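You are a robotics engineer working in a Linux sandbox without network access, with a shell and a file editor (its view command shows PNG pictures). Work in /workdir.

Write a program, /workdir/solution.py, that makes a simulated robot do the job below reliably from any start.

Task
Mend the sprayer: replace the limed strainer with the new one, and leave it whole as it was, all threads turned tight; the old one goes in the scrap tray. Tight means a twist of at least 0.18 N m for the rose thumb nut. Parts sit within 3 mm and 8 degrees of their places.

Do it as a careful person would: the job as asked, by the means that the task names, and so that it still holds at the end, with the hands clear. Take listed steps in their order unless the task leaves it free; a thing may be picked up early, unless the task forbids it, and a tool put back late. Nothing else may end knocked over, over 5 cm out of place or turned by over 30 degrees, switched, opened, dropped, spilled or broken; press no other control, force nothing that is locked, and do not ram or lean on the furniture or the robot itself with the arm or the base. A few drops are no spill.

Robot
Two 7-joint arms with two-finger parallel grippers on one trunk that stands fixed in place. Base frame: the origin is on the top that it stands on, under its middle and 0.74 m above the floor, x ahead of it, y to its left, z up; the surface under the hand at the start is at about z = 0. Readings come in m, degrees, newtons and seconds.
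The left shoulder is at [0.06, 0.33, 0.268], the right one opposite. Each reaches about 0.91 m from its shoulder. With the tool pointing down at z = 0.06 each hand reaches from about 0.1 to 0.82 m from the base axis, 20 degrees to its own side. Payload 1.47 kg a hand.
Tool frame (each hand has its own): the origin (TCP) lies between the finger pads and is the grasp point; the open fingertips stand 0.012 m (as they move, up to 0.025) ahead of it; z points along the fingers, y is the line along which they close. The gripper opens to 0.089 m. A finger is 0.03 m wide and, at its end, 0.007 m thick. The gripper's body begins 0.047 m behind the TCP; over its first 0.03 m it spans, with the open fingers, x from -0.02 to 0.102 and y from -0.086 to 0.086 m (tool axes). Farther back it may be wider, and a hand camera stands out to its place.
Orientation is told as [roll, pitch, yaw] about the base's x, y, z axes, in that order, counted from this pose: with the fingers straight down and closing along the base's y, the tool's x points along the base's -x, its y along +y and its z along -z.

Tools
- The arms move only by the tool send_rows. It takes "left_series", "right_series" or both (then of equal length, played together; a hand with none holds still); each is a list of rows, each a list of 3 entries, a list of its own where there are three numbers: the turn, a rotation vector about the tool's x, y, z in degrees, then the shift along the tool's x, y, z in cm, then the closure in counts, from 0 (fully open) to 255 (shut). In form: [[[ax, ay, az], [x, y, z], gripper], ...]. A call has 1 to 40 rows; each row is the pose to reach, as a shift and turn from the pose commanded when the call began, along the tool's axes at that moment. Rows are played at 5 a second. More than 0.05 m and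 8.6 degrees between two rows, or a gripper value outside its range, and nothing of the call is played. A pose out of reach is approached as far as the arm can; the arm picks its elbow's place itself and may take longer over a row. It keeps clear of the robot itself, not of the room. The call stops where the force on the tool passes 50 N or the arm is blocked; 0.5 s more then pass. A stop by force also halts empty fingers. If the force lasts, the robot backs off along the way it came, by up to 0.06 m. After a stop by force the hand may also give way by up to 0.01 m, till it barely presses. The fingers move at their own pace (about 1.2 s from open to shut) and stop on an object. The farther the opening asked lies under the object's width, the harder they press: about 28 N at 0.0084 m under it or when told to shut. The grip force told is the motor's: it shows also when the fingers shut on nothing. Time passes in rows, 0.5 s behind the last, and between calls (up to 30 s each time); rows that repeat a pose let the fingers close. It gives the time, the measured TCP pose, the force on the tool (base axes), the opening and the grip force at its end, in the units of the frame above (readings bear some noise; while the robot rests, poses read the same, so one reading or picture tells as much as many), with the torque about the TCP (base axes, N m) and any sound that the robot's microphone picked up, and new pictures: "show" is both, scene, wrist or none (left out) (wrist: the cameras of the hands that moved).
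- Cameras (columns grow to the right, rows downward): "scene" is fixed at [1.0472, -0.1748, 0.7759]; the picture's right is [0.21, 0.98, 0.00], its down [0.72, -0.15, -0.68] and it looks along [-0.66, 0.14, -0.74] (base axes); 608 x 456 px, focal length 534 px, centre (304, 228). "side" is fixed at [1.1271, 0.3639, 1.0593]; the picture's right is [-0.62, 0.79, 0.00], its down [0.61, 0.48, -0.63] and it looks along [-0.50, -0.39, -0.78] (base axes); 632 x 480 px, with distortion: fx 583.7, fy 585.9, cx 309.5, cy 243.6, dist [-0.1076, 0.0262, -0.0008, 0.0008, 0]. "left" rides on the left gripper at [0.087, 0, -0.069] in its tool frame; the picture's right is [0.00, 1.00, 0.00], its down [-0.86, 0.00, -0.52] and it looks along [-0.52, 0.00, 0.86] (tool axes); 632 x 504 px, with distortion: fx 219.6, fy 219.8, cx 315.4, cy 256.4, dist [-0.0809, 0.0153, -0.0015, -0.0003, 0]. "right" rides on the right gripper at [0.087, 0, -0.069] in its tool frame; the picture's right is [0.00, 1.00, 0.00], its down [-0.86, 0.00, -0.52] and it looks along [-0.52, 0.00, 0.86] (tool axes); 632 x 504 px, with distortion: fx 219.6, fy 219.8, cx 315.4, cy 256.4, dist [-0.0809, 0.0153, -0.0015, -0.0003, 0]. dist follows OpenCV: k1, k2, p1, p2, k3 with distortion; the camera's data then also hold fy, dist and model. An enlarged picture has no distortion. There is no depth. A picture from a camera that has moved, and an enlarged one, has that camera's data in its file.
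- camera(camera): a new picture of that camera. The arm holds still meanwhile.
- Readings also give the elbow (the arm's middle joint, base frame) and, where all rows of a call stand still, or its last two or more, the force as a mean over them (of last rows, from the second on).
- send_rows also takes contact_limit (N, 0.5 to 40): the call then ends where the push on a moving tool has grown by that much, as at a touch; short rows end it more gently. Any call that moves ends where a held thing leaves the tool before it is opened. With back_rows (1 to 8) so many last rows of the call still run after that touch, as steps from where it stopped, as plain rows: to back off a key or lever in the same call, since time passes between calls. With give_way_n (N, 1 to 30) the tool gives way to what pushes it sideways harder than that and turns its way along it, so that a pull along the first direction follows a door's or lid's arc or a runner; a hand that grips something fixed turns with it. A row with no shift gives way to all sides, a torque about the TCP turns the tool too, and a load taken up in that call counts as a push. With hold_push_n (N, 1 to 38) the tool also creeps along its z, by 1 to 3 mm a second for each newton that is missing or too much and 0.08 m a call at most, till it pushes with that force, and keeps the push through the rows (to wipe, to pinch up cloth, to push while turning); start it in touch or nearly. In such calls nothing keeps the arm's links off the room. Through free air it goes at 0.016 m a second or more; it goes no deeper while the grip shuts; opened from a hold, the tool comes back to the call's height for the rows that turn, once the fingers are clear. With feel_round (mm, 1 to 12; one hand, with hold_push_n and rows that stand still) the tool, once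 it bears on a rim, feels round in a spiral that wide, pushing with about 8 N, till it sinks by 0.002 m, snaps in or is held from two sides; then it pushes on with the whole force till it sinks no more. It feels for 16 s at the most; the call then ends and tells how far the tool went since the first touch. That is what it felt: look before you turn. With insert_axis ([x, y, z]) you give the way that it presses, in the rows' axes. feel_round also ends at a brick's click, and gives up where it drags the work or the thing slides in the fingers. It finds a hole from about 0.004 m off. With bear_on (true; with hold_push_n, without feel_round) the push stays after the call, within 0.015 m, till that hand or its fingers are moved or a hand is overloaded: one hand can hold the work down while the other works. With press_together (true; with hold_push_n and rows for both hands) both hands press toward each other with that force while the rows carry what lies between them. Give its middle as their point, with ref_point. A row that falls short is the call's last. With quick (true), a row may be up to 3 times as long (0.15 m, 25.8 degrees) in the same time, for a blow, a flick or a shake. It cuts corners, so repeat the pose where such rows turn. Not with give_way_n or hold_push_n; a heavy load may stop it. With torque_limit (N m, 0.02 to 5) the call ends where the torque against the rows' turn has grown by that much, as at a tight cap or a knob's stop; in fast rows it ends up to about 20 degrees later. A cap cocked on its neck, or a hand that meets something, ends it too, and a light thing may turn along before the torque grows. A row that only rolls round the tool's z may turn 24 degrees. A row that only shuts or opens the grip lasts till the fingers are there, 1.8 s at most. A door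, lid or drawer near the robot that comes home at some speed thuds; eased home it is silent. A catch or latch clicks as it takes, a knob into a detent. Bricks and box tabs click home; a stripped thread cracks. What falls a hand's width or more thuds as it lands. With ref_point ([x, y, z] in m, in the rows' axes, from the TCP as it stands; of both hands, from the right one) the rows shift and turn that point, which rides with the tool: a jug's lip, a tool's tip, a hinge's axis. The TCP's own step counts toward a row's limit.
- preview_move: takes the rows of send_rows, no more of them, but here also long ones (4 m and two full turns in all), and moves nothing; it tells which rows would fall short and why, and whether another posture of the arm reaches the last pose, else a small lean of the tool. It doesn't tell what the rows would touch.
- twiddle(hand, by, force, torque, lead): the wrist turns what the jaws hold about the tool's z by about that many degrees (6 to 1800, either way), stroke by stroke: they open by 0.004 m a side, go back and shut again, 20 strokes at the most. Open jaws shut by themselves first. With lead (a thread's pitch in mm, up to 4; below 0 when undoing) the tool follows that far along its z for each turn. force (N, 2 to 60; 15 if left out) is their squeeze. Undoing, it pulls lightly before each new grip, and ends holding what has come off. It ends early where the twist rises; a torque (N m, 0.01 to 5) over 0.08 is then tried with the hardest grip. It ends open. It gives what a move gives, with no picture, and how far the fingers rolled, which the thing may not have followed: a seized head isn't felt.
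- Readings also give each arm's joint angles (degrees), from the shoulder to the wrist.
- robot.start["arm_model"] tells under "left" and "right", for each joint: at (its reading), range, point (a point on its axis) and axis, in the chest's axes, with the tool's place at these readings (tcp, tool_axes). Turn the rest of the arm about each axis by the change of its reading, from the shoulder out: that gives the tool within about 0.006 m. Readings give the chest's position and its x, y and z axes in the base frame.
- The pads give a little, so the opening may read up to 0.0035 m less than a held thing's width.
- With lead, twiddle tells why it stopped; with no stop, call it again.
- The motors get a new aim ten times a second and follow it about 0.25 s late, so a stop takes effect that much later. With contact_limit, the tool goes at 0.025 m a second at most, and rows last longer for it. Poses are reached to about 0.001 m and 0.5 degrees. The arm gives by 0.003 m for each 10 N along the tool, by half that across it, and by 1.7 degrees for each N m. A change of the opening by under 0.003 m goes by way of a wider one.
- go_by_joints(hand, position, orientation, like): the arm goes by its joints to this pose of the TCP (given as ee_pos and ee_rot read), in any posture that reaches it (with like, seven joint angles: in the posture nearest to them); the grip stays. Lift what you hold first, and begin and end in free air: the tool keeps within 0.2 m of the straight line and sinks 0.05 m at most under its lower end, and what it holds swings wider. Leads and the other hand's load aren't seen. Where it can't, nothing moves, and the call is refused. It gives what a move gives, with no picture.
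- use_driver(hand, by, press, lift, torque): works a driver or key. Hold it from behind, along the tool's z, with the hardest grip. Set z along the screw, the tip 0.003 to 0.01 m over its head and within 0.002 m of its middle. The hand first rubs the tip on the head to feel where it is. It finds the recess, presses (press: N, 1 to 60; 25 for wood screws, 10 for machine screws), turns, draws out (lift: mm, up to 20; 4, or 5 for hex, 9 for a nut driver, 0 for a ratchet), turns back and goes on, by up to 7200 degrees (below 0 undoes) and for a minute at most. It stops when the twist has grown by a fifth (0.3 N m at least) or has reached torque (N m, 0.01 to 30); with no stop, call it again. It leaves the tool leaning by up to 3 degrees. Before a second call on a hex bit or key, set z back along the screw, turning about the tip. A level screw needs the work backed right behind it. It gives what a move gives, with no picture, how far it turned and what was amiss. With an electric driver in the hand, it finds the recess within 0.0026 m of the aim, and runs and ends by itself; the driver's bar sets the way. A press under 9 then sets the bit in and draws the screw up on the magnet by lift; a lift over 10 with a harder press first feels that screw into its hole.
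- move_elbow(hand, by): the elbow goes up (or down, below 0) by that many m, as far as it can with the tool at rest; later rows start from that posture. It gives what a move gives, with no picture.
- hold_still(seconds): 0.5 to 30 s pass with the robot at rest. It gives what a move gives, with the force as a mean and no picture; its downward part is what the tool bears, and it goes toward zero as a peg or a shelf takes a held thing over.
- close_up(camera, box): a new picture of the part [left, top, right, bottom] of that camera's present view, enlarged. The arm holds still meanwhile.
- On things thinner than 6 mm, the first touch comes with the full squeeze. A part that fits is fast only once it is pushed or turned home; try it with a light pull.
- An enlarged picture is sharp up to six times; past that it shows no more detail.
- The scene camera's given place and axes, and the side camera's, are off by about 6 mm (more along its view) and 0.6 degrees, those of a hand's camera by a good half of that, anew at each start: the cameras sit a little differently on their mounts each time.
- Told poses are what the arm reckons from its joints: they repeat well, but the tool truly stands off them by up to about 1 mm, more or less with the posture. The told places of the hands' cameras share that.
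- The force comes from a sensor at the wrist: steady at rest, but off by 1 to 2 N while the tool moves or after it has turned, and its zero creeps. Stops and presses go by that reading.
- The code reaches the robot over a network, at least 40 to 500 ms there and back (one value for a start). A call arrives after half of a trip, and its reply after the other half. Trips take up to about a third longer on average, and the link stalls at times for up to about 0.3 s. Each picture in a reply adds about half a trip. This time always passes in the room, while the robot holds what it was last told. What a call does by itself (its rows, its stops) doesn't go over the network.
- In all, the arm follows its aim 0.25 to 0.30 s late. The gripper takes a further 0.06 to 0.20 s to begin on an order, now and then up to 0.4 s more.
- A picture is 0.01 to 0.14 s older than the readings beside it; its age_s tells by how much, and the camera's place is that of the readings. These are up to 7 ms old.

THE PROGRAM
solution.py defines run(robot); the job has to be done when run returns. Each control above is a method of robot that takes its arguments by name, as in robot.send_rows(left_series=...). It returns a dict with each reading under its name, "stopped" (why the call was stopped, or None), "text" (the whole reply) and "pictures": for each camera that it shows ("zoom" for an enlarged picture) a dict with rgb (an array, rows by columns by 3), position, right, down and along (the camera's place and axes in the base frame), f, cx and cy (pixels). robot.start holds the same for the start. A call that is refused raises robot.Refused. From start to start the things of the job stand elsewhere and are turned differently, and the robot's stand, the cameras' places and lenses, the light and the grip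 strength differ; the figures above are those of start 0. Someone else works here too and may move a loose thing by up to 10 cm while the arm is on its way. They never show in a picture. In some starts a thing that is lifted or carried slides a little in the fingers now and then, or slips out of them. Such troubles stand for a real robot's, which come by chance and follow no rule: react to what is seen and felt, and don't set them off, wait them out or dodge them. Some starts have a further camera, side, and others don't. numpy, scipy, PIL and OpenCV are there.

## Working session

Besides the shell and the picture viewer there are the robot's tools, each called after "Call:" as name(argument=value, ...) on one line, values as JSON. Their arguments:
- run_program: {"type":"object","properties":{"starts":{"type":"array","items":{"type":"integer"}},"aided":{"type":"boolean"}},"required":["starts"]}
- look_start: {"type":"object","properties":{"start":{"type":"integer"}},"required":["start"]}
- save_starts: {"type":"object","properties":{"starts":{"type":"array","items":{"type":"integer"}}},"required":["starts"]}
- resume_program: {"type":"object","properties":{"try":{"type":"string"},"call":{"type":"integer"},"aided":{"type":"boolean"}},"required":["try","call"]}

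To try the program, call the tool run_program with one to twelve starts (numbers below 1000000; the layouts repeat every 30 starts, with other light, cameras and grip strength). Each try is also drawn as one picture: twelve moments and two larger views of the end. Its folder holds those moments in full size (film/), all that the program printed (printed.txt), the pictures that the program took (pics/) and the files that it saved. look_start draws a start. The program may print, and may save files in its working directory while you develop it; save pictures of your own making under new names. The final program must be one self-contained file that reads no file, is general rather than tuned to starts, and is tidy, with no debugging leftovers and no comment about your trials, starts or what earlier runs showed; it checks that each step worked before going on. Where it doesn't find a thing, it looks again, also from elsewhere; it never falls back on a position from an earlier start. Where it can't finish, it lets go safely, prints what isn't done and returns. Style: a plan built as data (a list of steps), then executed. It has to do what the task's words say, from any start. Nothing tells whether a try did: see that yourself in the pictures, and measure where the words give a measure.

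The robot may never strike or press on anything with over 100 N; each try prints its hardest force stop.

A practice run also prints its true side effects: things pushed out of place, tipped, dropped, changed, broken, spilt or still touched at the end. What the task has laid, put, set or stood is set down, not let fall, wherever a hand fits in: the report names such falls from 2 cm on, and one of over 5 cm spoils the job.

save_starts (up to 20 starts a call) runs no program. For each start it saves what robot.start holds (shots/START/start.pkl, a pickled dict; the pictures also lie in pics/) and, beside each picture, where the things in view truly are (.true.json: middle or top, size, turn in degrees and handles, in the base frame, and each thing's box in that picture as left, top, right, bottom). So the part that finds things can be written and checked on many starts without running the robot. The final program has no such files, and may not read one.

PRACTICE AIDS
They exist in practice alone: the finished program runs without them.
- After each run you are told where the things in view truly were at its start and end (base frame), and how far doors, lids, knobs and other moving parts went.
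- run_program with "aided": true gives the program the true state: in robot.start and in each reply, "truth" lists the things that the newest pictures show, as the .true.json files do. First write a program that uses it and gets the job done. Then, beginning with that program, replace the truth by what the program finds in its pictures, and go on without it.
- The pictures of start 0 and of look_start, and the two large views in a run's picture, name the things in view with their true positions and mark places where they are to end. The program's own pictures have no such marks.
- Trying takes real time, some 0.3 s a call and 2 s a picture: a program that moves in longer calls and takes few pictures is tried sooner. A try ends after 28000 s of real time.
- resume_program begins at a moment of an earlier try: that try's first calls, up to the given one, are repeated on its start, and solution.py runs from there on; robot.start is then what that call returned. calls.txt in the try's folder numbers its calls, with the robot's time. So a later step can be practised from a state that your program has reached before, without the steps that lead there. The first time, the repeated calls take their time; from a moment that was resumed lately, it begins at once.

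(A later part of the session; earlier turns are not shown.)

```bash
cd /workdir && ls && wc -l src/*.py && cat lg && ls -d */ | head -50
```

```text
build.sh
dev
lg
mont.py
pics
runs
shots
solution.py
src
start0
  220 src/a_head.py
  425 src/b_vision.py
  127 src/c_bench.py
  380 src/d_arm.py
  882 src/e_job.py
 2034 total
#!/bin/bash
# lg run from to : compact log by call number
awk -v a=${2:-0} -v b=${3:-99999} '{n=substr($1,2)+0; if(n>=a&&n<=b)print}' /workdir/runs/$1/log.txt | sed -e "${Q:+b}" -e 's/ q \[[^]]*\]//' | sed -e 's/, / /g' -e "s/'//g" -e 's/  */ /g' -e 's/\b0\.\([0-9]\)/.\1/g' | cut -c1-${W:-200}
dev/
pics/
runs/
shots/
src/
start0/
```

```bash
cd /workdir && cat src/a_head.py src/c_bench.py src/d_arm.py
```

```text
"""Mend the sprayer: exchange its limed strainer for the new one.

A strainer, the rose and a thumb nut sit on one upright stud. One hand does
the whole job while the other is raised out of its way. Things are found by
their colour and then measured by fitting their outlines in enlarged pictures
of the hand's camera. PLAN, at the end of the file, lists the steps.

Lengths are in metres, angles in degrees, forces in N and twists in N m.
"""
from collections import defaultdict
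from contextlib import suppress
from dataclasses import dataclass, field
from functools import cache, cached_property
from itertools import cycle, product
from typing import Callable, NamedTuple

import cv2
import numpy as np
from scipy.spatial.transform import Rotation

UP = np.array([0.0, 0.0, 1.0])
LEVEL = np.eye(3)[:2]


class Setback(Exception):
    """A step did not work out; it may be tried again."""


# ------------------------------------------------------------------ the things

@dataclass(frozen=True)
class Part:
    """A round part. Depths count from its top face along its axis."""
    name: str
    colour: str
    radius: float
    height: float
    bands: tuple            # depths of the edges that run round its wall
    rings: tuple            # (radius, depth) of the circles on its two faces
    seat: float = 0.0       # height of its underside when it rests on the stud
    bite: float = 0.0       # depth to which the fingertips reach
    two_way: bool = False   # whether both of its ends are alike
    boss: float = 0.0       # radius of the narrower piece under its wall, if it has one

    @property
    def waist(self):
        """Depth of the middle of the wall: the point that a pose refers to."""
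        return (self.bands[0] + self.bands[-1]) / 2

    @property
    def foot(self):
        """Distance from the waist to the underside."""
        return self.height - self.waist

    def below(self, upright):
        """How far it reaches under its waist when its axis has this upward component."""
        return max(self.foot * upright, -self.waist * upright) + self.radius * np.sqrt(max(1 - upright ** 2, 0))


def strainer(name, colour):
    rings = ((0.0111, 0), (0.0044, 0), (0.0036, 0.0008), (0.0111, 0.022), (0.0044, 0.022), (0.0036, 0.0212))
    return Part(name, colour, 0.01185, 0.022, (0.0008, 0.0043, 0.0177, 0.0212), rings,
                seat=0.081, bite=0.018, two_way=True)


OLD = strainer("limed strainer", "beige")
NEW = strainer("new strainer", "green")
ROSE = Part("rose", "blue", 0.0285, 0.033, (0.0008, 0.0035, 0.032),
            ((0.0277, 0), (0.0048, 0), (0.025, 0.033)), seat=0.075, bite=0.024)
NUT = Part("thumb nut", "brass", 0.0125, 0.016, (0.0008, 0.0104),
           ((0.0119, 0), (0.0039, 0), (0.0033, 0.0006), (0.0119, 0.011),
            (0.0088, 0.016), (0.0039, 0.016), (0.0033, 0.0154)), seat=0.1145, bite=0.0125, boss=0.0093)
STUD = Part("stud", "brass", 0.0029, 0.011, (0.001, 0.011), ((0.002, 0),))

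STUD_TOP = 0.121
ROSE_TOP = ROSE.seat + ROSE.height
NUT_DOWN = ROSE_TOP + 0.0011     # under this height the nut counts as resting on the rose
PITCH = 0.001
PLATE_TOP = 0.006
TIGHT, TIGHT_AIM = 0.18, 0.26

TRAY_HALF, TRAY_TOP, TRAY_FLOOR = (0.065, 0.05), 0.028, 0.004

LEAFLET_WIDTH, LEAFLET_DEPTH, LEAFLET_TOP, LEAFLET_LEAN = 0.42, 0.193, 0.265, 0.135
LEAFLET_INK = np.array([[float(c) for c in row] for row in """
    .3332432223443323413323331.1
    12.......23.....2632....1342
    12.......12....13632....1572
    .....483...................2
    ...3398521...11..11..2441.12
    ..1555542....65..53..5662163
    ..587441.....32.263..5882462
    .35753.......223663...535662
    ...22.......2223631..2334422
    .........1..2333221..3333322
    14.....252........2334243331
    12.....352.....1..1..2332..1
    ...........141692.1..5763..1
    .....1.....47798531..5873..1
    ....55...1.3764541...5863..1
    ....11..431787441....5763..1
    ...133115335753......5663..1
    ...3334663..22....1..5663..1
    ...4555642........1..3442111
    1111111111111111111111111111
    """.replace(".", "0").split()], np.float32)

# Balls (x, y, z, radius) that cover the robot's leaning mast and its foot.
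MAST_BALLS = [(0, 0, 0.04, 0.06), *((x, 0, 0.11, 0.04) for x in (-0.085, -0.045, -0.005, 0.03)),
              *((0.019 - 0.255 * z, 0, z, 0.028) for z in np.arange(0.1, 0.7, 0.015))]

# Hue range; least saturation where a surface glances and where it faces the camera; greatest saturation.
COLOURS = {
    "green": (100, 170, 0.25, 0.35, 2.0),
    "blue": (203, 245, 0.28, 0.48, 2.0),
    "red": (-20, 11, 0.45, 0.45, 2.0),
    "brass": (29, 62, 0.42, 0.42, 2.0),
    "beige": (28, 70, 0.15, 0.15, 0.55),
}


class Pose(NamedTuple):
    """Where a part is: the middle of its wall and its axis, bottom to top."""
    centre: np.ndarray
    axis: np.ndarray


class Place(NamedTuple):
    """Where something stands on the bench, and how it is turned."""
    x: float
    y: float
    yaw: float


# ------------------------------------------------------------------- geometry

def unit(vectors):
    return vectors / np.maximum(np.linalg.norm(vectors, axis=-1, keepdims=True), 1e-9)


def wrap(angle):
    return (angle + 180) % 360 - 180


def angle_between(a, b):
    return float(np.degrees(np.arccos(np.clip(np.dot(a, b), -1, 1))))


def rotation(vector):
    return Rotation.from_rotvec(vector, degrees=True).as_matrix()


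def rotation_vector(matrix):
    return Rotation.from_matrix(matrix).as_rotvec(degrees=True)


def swing(a, b):
    """Rotation vector of the least turn that takes direction a to b."""
    return unit(np.cross(a, b)) * angle_between(a, b)


def heading(yaw):
    """Level unit vectors for one or many yaw angles."""
    yaw = np.radians(yaw)
    return np.stack([np.cos(yaw), np.sin(yaw), np.zeros_like(yaw)], -1)


def at_height(point, z):
    return np.array([point[0], point[1], z])


def flat_distance(a, b):
    return float(np.hypot(a[0] - b[0], a[1] - b[1]))


def placed(places, points):
    """Points of a thing's own frame in the base frame, for one or many places."""
    places, points = np.asarray(places, float), np.asarray(points, float)
    along = heading(places[..., 2])[..., None, :]
    origin = (places * [1, 1, 0])[..., None, :]
    return origin + points[:, :1] * along + points[:, 1:2] * np.cross(UP, along) + points[:, 2:] * UP


def seen_from(place, points):
    """Points of the base frame in a thing's own frame."""
    return (np.asarray(points) - at_height(place, 0)) @ rotation(UP * place.yaw)


def grid(*ranges):
    return np.stack(np.meshgrid(*ranges, indexing="ij"), -1).reshape(-1, len(ranges))


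def spread(reach, step):
    """Evenly spaced values from -reach to reach, zero among them."""
    count = int(round(reach / step))
    return np.arange(-count, count + 1) * step


def in_batches(score, candidates):
    return np.hstack([score(candidates[i:i + 2000]) for i in range(0, len(candidates), 2000)])


def best_of(score, candidates, count):
    """The candidates with the highest scores, best first."""
    return candidates[np.argsort(-in_batches(score, candidates))[:count]]


def climb(score, start, steps, halvings):
    """Pattern search for a nearby maximum; gives its place and its value."""
    moves = np.array(list(product((0, -1, 1), repeat=len(start))))
    best, steps = np.array(start, float), np.array(steps, float)
    for _ in range(40):
        values = score(best + moves * steps)
        choice = int(np.argmax(values))
        best += moves[choice] * steps
        if choice == 0:
            if halvings == 0:
                break
            steps, halvings = steps / 2, halvings - 1
    return best, float(values[choice])


# ------------------------------------------------------------------ the bench

WALL = 0.54     # from the stud to the wall that runs behind the sprayer's bolted-down jig
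SHOULDERS = {"left": np.array([0.06, 0.33, 0.268]), "right": np.array([0.06, -0.33, 0.268])}


class Block(NamedTuple):
    """An obstacle that stands on the bench: a rectangle, widened by a margin."""
    place: Place
    middle: tuple
    half: tuple
    margin: float
    top: float

    def beside(self, points):
        out = np.abs(seen_from(self.place, points)[..., :2] - self.middle) - self.half
        return np.linalg.norm(np.maximum(out, 0), axis=-1) + np.minimum(out.max(-1), 0) - self.margin

    def distance(self, points):
        beside, above = self.beside(points), points[..., 2] - self.top
        return np.hypot(np.maximum(beside, 0), np.maximum(above, 0)) + np.minimum(np.maximum(beside, above), 0)


def post(point, radius, top):
    return Block(Place(point[0], point[1], 0.0), (0, 0), (0, 0), radius, top)


class Rod(NamedTuple):
    """An obstacle that lies within a radius of the line between two points."""
    start: np.ndarray
    end: np.ndarray
    radius: float

    def distance(self, points):
        along, offsets = self.end - self.start, points - self.start
        shares = np.clip(offsets @ along / (along @ along), 0, 1)
        return np.linalg.norm(offsets - shares[..., None] * along, axis=-1) - self.radius


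# The mast with its foot and crossbar, and the arms' bases.
ROBOT_BODY = [Rod(np.array([0, 0, 0.1]), np.array([-0.16, 0, 0.7]), 0.025), post((0, 0), 0.049, 0.045),
              post((0, 0), 0.04, 0.065), Rod(np.array([-0.09, 0, 0.1]), np.array([0.05, 0, 0.1]), 0.033),
              *(post(shoulder, 0.065, 0.2) for shoulder in SHOULDERS.values())]

# The sprayer's neck, grip and lever, and the bolts in its jig's plate, with x along the handle.
SPRAYER_RODS = [((0.02, 0), (0.175, 0), 0.0105), ((0.055, 0), (0.14, 0), 0.014),
                ((0.03, -0.0165), (0.05, -0.03), 0.004), ((0.05, -0.03), (0.124, -0.0355), 0.005)]
HANDLE_HEIGHT = 0.046
BOLTS = grid([-0.0385, 0.187], [-0.0475, 0.0475], [0.0])


@dataclass
class Bench:
    """What is known about where everything is."""
    stud: np.ndarray = None         # the point on the bench under the stud
    handle: float = None            # yaw of the sprayer's handle
    leaflet: Place = None
    tray: Place = None
    on_stud: list = field(default_factory=lambda: [OLD, ROSE, NUT])
    loose: dict = field(default_factory=dict)

    def along_handle(self, middle, half, top):
        return Block(Place(*self.stud[:2], self.handle), middle, half, 0, top)

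    def wall(self):
        """The wall behind the bench, which leaves room at least for the arms' own bases."""
        shoulders = seen_from(Place(*self.stud[:2], self.handle), list(SHOULDERS.values()))
        return self.along_handle((0, max(WALL, shoulders[:, 1].max() + 0.165) + 1), (3, 1), 3)

    def stack(self):
        """The sprayer's head and what is on its stud."""
        tops = [(ROSE.radius, OLD.seat)] + [(part.radius, part.seat + part.height) for part in self.on_stud]
        return [post(self.stud, *top) for top in tops]

    def sprayer(self):
        """The sprayer's handle and the jig that holds it."""
        place = Place(*self.stud[:2], self.handle)
        return [*(Rod(*placed(place, [(*start, HANDLE_HEIGHT), (*end, HANDLE_HEIGHT)]), radius)
                  for start, end, radius in SPRAYER_RODS),
                *(post(bolt, 0.004, 0.009) for bolt in placed(place, BOLTS)),
                self.along_handle((0, 0), (0.021, 0.024), 0.036), self.along_handle((0.147, 0), (0.013, 0.025), 0.066)]

    def floors(self):
        """The raised surfaces on which a part can rest."""
        found = self.stack()
        if self.handle is not None:
            found.append(self.along_handle((0.075, 0), (0.125, 0.06), PLATE_TOP))
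        if self.tray is not None:
            found.append(Block(self.tray, (0, 0), TRAY_HALF, 0, TRAY_FLOOR))
        return found

    def floor(self, point, reach=0.0):
        """Height of the highest surface under a point, or within reach of it."""
        return max([block.top for block in self.floors() if block.beside(point) < reach and block.top < point[2]],
                   default=0.0)

    def in_tray(self, point):
        return bool(np.all(np.abs(seen_from(self.tray, point)[:2]) < TRAY_HALF))

    def blocks(self, skip):
        found = list(ROBOT_BODY)
        if self.stud is not None:
            found.append(post(self.stud, STUD.radius, STUD_TOP))
            found += [block._replace(top=block.top - 0.003) for block in self.stack()]
        if self.handle is not None:
            found += [*self.sprayer(), self.wall()]
        if self.tray is not None:
            a, b = TRAY_HALF
            for sign in (-1, 1):
                found.append(Block(self.tray, (sign * (a - 0.002), 0), (0, b), 0.002, TRAY_TOP))
                found.append(Block(self.tray, (0, sign * (b - 0.002)), (a, 0), 0.002, TRAY_TOP))
        return found + [post(pose.centre, part.radius + 0.002, pose.centre[2] + part.radius)
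                        for part, pose in self.loose.items() if part is not skip]

    def distance(self, points, skip=None):
        """From each point to the nearest thing that stands on the bench."""
        distances = [block.distance(points) for block in self.blocks(skip)]
        if self.leaflet is not None:
            local = seen_from(self.leaflet, points)
            front = local @ unit(np.array([0, -LEAFLET_TOP, LEAFLET_LEAN]))
            back = (local - [0, LEAFLET_DEPTH, 0]) @ unit(np.array([0, LEAFLET_TOP, LEAFLET_DEPTH - LEAFLET_LEAN]))
            section = np.max([front, back, local[..., 2] - LEAFLET_TOP], 0)
            end = np.abs(local[..., 0]) - LEAFLET_WIDTH / 2
            distances.append(np.where(end > 0, np.hypot(end, np.maximum(section, 0)), section) - 0.01)
        return np.min(distances, 0)


# ------------------------------------------------------------------- the arms

FULL_OPENING = 0.0897
PAD_WIDTH = 0.03
UPPER_ARM, FOREARM = 0.2977, 0.3512
ROLL_LIMIT = 135.0


class Slipped(Setback):
    """The part that was held has left the fingers."""


class OutOfReach(Setback):
    """No way was found to where the hand has to go."""


class Tool(NamedTuple):
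    """A pose of the tool: its TCP, and its axes as columns."""
    position: np.ndarray
    axes: np.ndarray

    def outward(self, point):
        return self.position + self.axes @ point

    def inward(self, point):
        return self.axes.T @ (point - self.position)

    def shifted(self, shift):
        return Tool(self.position + shift, self.axes)

    def backed_off(self, distance):
        return self.shifted(-distance * self.axes[:, 2])


class Load(NamedTuple):
    """A part in the fingers, with its pose in the tool's frame."""
    part: Part
    pose: Pose

    def lowest(self, axes):
        """How far under the part's centre it, or else a fingertip, would touch a floor."""
        corners = grid([-PAD_WIDTH / 2, PAD_WIDTH / 2], [0.0], [fingertip(2 * self.part.radius)])
        return max(self.part.below(axes[2] @ self.pose.axis), *(self.pose.centre - corners) @ axes[2])


def tool_axes(yaw, tilt=0.0):
    """Fingers down with the camera on the side of yaw, then leant so that the camera rises."""
< truncated lines 397-437 >
...0)

    # readings

    @property
    def tool(self):
        turn = Rotation.from_euler("xyz", self.reading[f"{self.side}_ee_rot"], degrees=True)
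        return Tool(np.array(self.reading[f"{self.side}_ee_pos"]), turn.as_matrix() @ tool_axes(180.0))

    @property
    def width(self):
        return self.reading[f"{self.side}_width"]

    @property
    def joints(self):
        return self.reading[f"{self.side}_joint angles"]

    @property
    def twist(self):
        """The torque on the tool about the vertical."""
        return self.reading[f"{self.side}_moment"][2]

    @property
    def gripping(self):
        return self.reading[f"{self.side}_finger_force"] > 3 and self.width > 0.008

    def grips(self, part):
        """Whether the fingers are shut across a part's diameter."""
        return self.gripping and abs(self.width - 2 * part.radius) < 0.0045

    def check_load(self):
        if self.load and not self.gripping:
            raise Slipped(f"the {self.load.part.name} left the fingers")

    def settle(self):
        """Lets the arm come to rest after a move and reads it anew."""
        if not self.settled:
            self.reading, self.settled = self.robot.hold_still(seconds=0.6), True
            self.check_load()

    # the arm's shape

    def bearing(self, point):
        return float(np.degrees(np.arctan2(point[1] - self.shoulder[1], point[0] - self.shoulder[0])))

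    def stance(self, tool, roll_near=0.0):
        """A pose as the shoulder sees it: distance, bearing, height, two leans and roll."""
        bearing, lean = self.bearing(tool.position), swing(-UP, tool.axes[:, 2])
        camera_side = rotation(-lean) @ tool.axes[:, 0]
        roll = np.degrees(np.arctan2(camera_side[1], camera_side[0])) - bearing
        return np.array([flat_distance(tool.position, self.shoulder), bearing, tool.position[2],
                         *(rotation(-UP * bearing) @ lean)[:2], roll_near + wrap(roll - roll_near)])

    def tool_at(self, stance):
        distance, bearing, height, lean_x, lean_y, roll = stance
        return Tool(at_height(self.shoulder + distance * heading(bearing), height),
                    rotation(UP * bearing) @ rotation([lean_x, lean_y, 0]) @ tool_axes(roll))

    @property
    def present_stance(self):
        wrist_turn = self.joints[4] + self.joints[6]
        return self.stance(self.aim, wrist_turn if self.side == "left" else -wrist_turn)

    @property
    def yaw(self):
        _, bearing, *_, roll = self.present_stance
        return bearing + roll

    def shape(self, tools):
        """Where the wrist and the raised elbow are at each pose, and the level direction of the arm."""
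        positions, axes = (np.array(column) for column in zip(*tools))
        out, pointing = unit((positions - self.shoulder) * [1, 1, 0]), axes[:, :, 2]
        wrist = positions - 0.247 * pointing - 0.076 * unit(np.cross(pointing, np.cross(out, pointing)))
        span = np.linalg.norm(wrist - self.shoulder, axis=1, keepdims=True)
        line = (wrist - self.shoulder) / span
        along = (UPPER_ARM ** 2 - FOREARM ** 2 + span ** 2) / (2 * span)
        rise = np.sqrt(np.maximum(UPPER_ARM ** 2 - along ** 2, 0))
        return wrist, self.shoulder + along * line + rise * unit(np.cross(line, np.cross(UP, out))), out

    def wrist_bends(self, tools):
        """How far the hand is bent down from the forearm; the wrist may flip over where that is below zero."""
        wrist, elbow, out = self.shape(tools)
        under = unit(np.cross(np.cross(UP, out), wrist - elbow))
        return np.sum(unit(under - 0.22 * unit(wrist - elbow)) * [tool.axes[:, 2] for tool in tools], 1)

    def assess(self, tools, opening, skip=None, leeway=0.0, loaded=False):
        """For each pose: the least gap to anything, and how far the wrist is from the shoulder.

        The part to skip is no obstacle, and the fingers' gaps count as wider by the leeway.
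        """
        positions, axes = (np.array(column) for column in zip(*tools))
        wrist, elbow, out = self.shape(tools)
        forearm = wrist[:, None] + np.linspace(0, 1, 8)[:, None] * (elbow - wrist)[:, None]
        housing = elbow[:, None] + np.array([[-0.085], [0.03]]) * np.cross(UP, out)[:, None]
        gaps = [self.bench.distance(np.hstack([forearm, housing]), skip) - 0.055, forearm[..., 2] - 0.065]

        def spots(balls):
            return positions[:, None] + balls[:, :3] @ axes.transpose(0, 2, 1)

        balls = hand_balls(opening)
        gaps.append(spots(balls)[..., 2] - balls[:, 3] + 0.006)
        gaps.append(self.other_arm.distance(spots(balls)) - balls[:, 3] + np.maximum(0.2 - spots(balls)[..., 2], 0))
        balls = np.vstack([balls, finger_balls(opening) - [0, 0, 0, leeway]])
        if loaded:
            part, pose = self.load
            balls = np.vstack([balls, [*pose.centre, np.hypot(part.radius, part.foot)]])
        gaps.append(self.bench.distance(spots(balls), skip) - balls[:, 3])
        ahead = np.sum((wrist - self.shoulder) * out, 1) > 0.06
        return np.hstack(gaps).min(1), ahead * np.linalg.norm(wrist - self.shoulder, axis=1)

    def strain(self, tools, opening, skip=None, leeway=0.0):
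        """How awkward each pose is; infinite where it is blocked or out of reach."""
        gaps, spans = self.assess(tools, opening, skip, leeway)
        rolls = np.array([self.stance(tool)[5] for tool in tools])
        cost = (50 * np.maximum(0.025 - gaps, 0) + 25 * np.maximum(spans - 0.625, 0)
                + 15 * np.maximum(0.18 - spans, 0) + 3 * np.maximum(0.1 - self.wrist_bends(tools), 0)
                + np.abs(rolls - self.present_stance[5]) / 400)
        possible = (gaps > 0.003) & (spans > 0.142) & (spans < 0.642) & (np.abs(rolls) < ROLL_LIMIT + 20)
        return np.where(possible, cost, np.inf)

    # rows

    def rows(self, tools):
        closure = int(np.clip(round(255 * (1 - self.opening / FULL_OPENING)), 0, 255))
        rows, turn = [], np.zeros(3)
        for tool in tools:
            least = rotation_vector(self.aim.axes.T @ tool.axes)
            turn = least - 360 * unit(least) * (np.linalg.norm(least - turn) > 180)
            rows.append([turn.round(4).tolist(), (100 * self.aim.inward(tool.position)).round(4).tolist(), closure])
        return rows

    def reaches(self, tools):
        thinned = tools[::-1][::len(tools) // 40 + 1][::-1]
        try:
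            reply = self.robot.preview_move(**{f"{self.side}_series": self.rows(thinned)})
        except self.robot.Refused:
            return False
        return "every row is in reach" in reply["text"]

    def play(self, tools, **limits):
        """Plays up to 40 poses. Tells whether one of the limits ended the move."""
        self.reading = self.robot.send_rows(**{f"{self.side}_series": self.rows(tools)}, **limits)
        self.settled = False
        stopped, short = self.reading["stopped"], "out of reach" in self.reading["text"]
        if stopped and "on the row's line" in stopped:
            way = unit(tools[-1].position - self.aim.position)
            self.aim = tools[-1].shifted(way * np.dot(self.tool.position - tools[-1].position, way))
        elif stopped or short or "hold_push_n" in limits:
            self.aim = self.tool
        else:
            self.aim = tools[-1]
        self.check_load()
        if short:
            raise Setback("the arm fell short of a pose")
        if stopped and not limits:
            raise Setback(stopped)
        return bool(stopped)

    def follow(self, tools):
        """Moves through free air, and corrects the record of the commanded pose by the readings."""
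        def trusted(difference, noise):
            return difference * np.interp(np.linalg.norm(difference), (noise, 3 * noise), (0.3, 1))

        for first in range(0, len(tools), 40):
            self.play(tools[first:first + 40])
        shift = trusted(self.tool.position - self.aim.position, 0.001)
        turn = trusted(rotation_vector(self.tool.axes @ self.aim.axes.T), 0.5)
        self.aim = Tool(self.aim.position + shift, rotation(turn) @ self.aim.axes)

    # simple moves

    def line(self, goal, step=0.02, start=None):
        start = start or self.aim
        shift, turn = goal.position - start.position, rotation_vector(goal.axes @ start.axes.T)
        count = int(max(np.linalg.norm(shift) / step, np.linalg.norm(turn) / 7)) + 1
        return [Tool(start.position + shift * share, rotation(turn * share) @ start.axes)
                for share in np.arange(1, count + 1) / count]

    def glide(self, goal):
        self.follow(self.line(goal))

    def feel(self, shift, force, speed):
        """Shifts the tool till it meets that force. Tells whether it did."""
        tools = self.line(self.aim.shifted(shift), speed / 5)
        return any(self.play(tools[first:first + 40], contact_limit=force) for first in range(0, len(tools), 40))

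    def set_opening(self, opening):
        self.opening = opening
        self.play([self.aim])

    def release(self, opening):
        self.load = None
        self.set_opening(opening)

    def roll(self, angle, opening, rise=0.0, step=23.0, **limits):
        """Sets the fingers, then turns about the tool's axis, counter-clockwise seen from above."""
        count = int(np.ceil(max(abs(angle), 1) / step))
        shares = np.arange(0 if opening != self.opening else 1, count + 1) / count
        self.opening = opening
        return self.play([Tool(self.aim.backed_off(rise * share).position,
                               self.aim.axes @ rotation(-UP * angle * share)) for share in shares], **limits)

    # longer ways

    def raised(self, stance, height, distance):
        """A stance at least this high and this far out, drawn in as far as the arm's length asks."""
        if stance[2] >= height and stance[0] >= distance:
            return stance
        lifted = np.tile(stance, (25, 1))
        lifted[:, 0], lifted[:, 2] = max(stance[0], distance) - 0.01 * np.arange(25), max(stance[2], height)
        _, spans = self.assess([self.tool_at(row) for row in lifted], self.width)
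        return lifted[np.argmax(spans < 0.638)]

    def routes(self, start, end):
        """Lists of stances to go by: straight up and down, the lowest first, and then with detours."""
        heights = [0.0] + [z for z in np.arange(0.08, 0.39, 0.03) if z > min(start[2], end[2])]
        for distance, height in product((0.0, 0.42), heights):
            yield [start, *(self.raised(stance, height, distance) for stance in (start, end)), end]
        for height in np.linspace(0.15, 0.38, 60):
            aside = self.chance.normal([start, end], (0.04, 8, 0, 0, 0, 0))
            yield [start, *(self.raised(stance, height, 0.2) for stance in aside), end]

    def ways(self, goal):
        """Clear ways to a pose, round the shoulder and over what is between."""
        opening = self.width if self.load else max(self.width, self.opening)
        for corners in self.routes(self.present_stance, self.stance(goal)):
            stances = corners[:1]
            for a, b in zip(corners, corners[1:]):
                change = b - a
                length = np.linalg.norm([change[0], np.radians(change[1]) * max(a[0], b[0]), change[2]])
                turn = abs(change[1] + change[5]) + np.hypot(*change[3:5])
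                turn += abs(change[5]) * np.radians(max(np.hypot(*a[3:5]), np.hypot(*b[3:5])))
                count = int(np.ceil(max(length / (0.018 if self.load else 0.035), turn / 8)))
                stances += [a + change * (k + 1) / count for k in range(count)]
            tools = [self.tool_at(stance) for stance in stances]
            halfway = [self.tool_at((a + b) / 2) for a, b in zip(stances, stances[1:])]
            gaps, spans = self.assess([tools[0], goal] + tools + halfway, opening, loaded=bool(self.load))
            ends = np.array([tool.position for tool in (tools[0], goal)])
            away = np.linalg.norm([tool.position - ends for tool in tools + halfway], axis=2)
            wanted = np.minimum(0.02, (gaps[:2] - 0.003 + 0.1 * np.maximum(away - 0.1, 0)).min(1))
            if np.all(gaps[2:] >= wanted) and spans.max() <= max(0.645, spans[0]):
                yield tools[1:] or [goal]

    def raise_elbow(self):
        """Brings the elbow back up: rolling the hand swings it aside and winds up the shoulder."""
        if 15 < abs(self.joints[2]) < 95:
            self.reading, self.settled = self.robot.move_elbow(hand=self.side, by=0.3), False
            self.check_load()

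    def travel(self, goal, then=None, opening=None):
        """Goes to a pose if it can, and if the pose then can be reached from there."""
        if opening and self.width > self.opening + 0.003:
            self.set_opening(opening)
        self.opening = opening or self.opening
        onward = self.line(then, start=goal) if then else []
        for _, way in zip(range(2), self.ways(goal)):
            if self.reaches(way + onward):
                self.follow(way)
                self.raise_elbow()
                return True
        return False

    def visit(self, distance, bearing, height, roll=None):
        """Takes the hand, pointing down, to a place in free air if it can."""
        roll = np.clip(self.present_stance[5], -ROLL_LIMIT, ROLL_LIMIT) if roll is None else roll
        goal = self.tool_at((distance, bearing, height, 0, 0, roll))
        return np.isfinite(self.strain([goal], self.width)[0]) and self.travel(goal)

    def stretch(self):
        """Reaches out into free air, from where more ways are open, and unwinds the arm if need be."""
        def merit(bearing):
            room = self.bench.distance(self.shoulder + 0.5 * heading(bearing))
            return min(room, 0.3) - abs(bearing - self.present_stance[1]) / 1000

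        bearings = sorted(spread(45, 15), key=merit, reverse=True)[:3]
        if (any(self.visit(0.5, bearing, height, 0) for bearing in bearings for height in (0.27, 0.2))
                and max(abs(self.joints[2]), abs(self.joints[4])) > 95):
            like = [-np.sign(self.shoulder[1]) * self.present_stance[1], 0, 0, 80, 0, 90, 0]
            self.reading = self.robot.go_by_joints(hand=self.side, position=at_height(self.aim.position, 0.38).tolist(),
                                                   orientation=self.reading[f"{self.side}_ee_rot"], like=like)
            self.aim, self.settled = self.tool, False
            self.check_load()

    def park(self):
        """Raises the hand out of the other arm's way, by a bow that keeps its elbow from going back."""
        distance, bearing, height = self.present_stance[:3]
        if height < 0.49:
            self.visit(max(distance, 0.44), bearing, 0.42)
            bearing = -15 * np.sign(self.shoulder[1])
            if not (self.visit(0.3, bearing, 0.6) or self.visit(0.37, bearing, 0.51)):
                raise Setback(f"the {self.side} arm cannot get out of the way")
```

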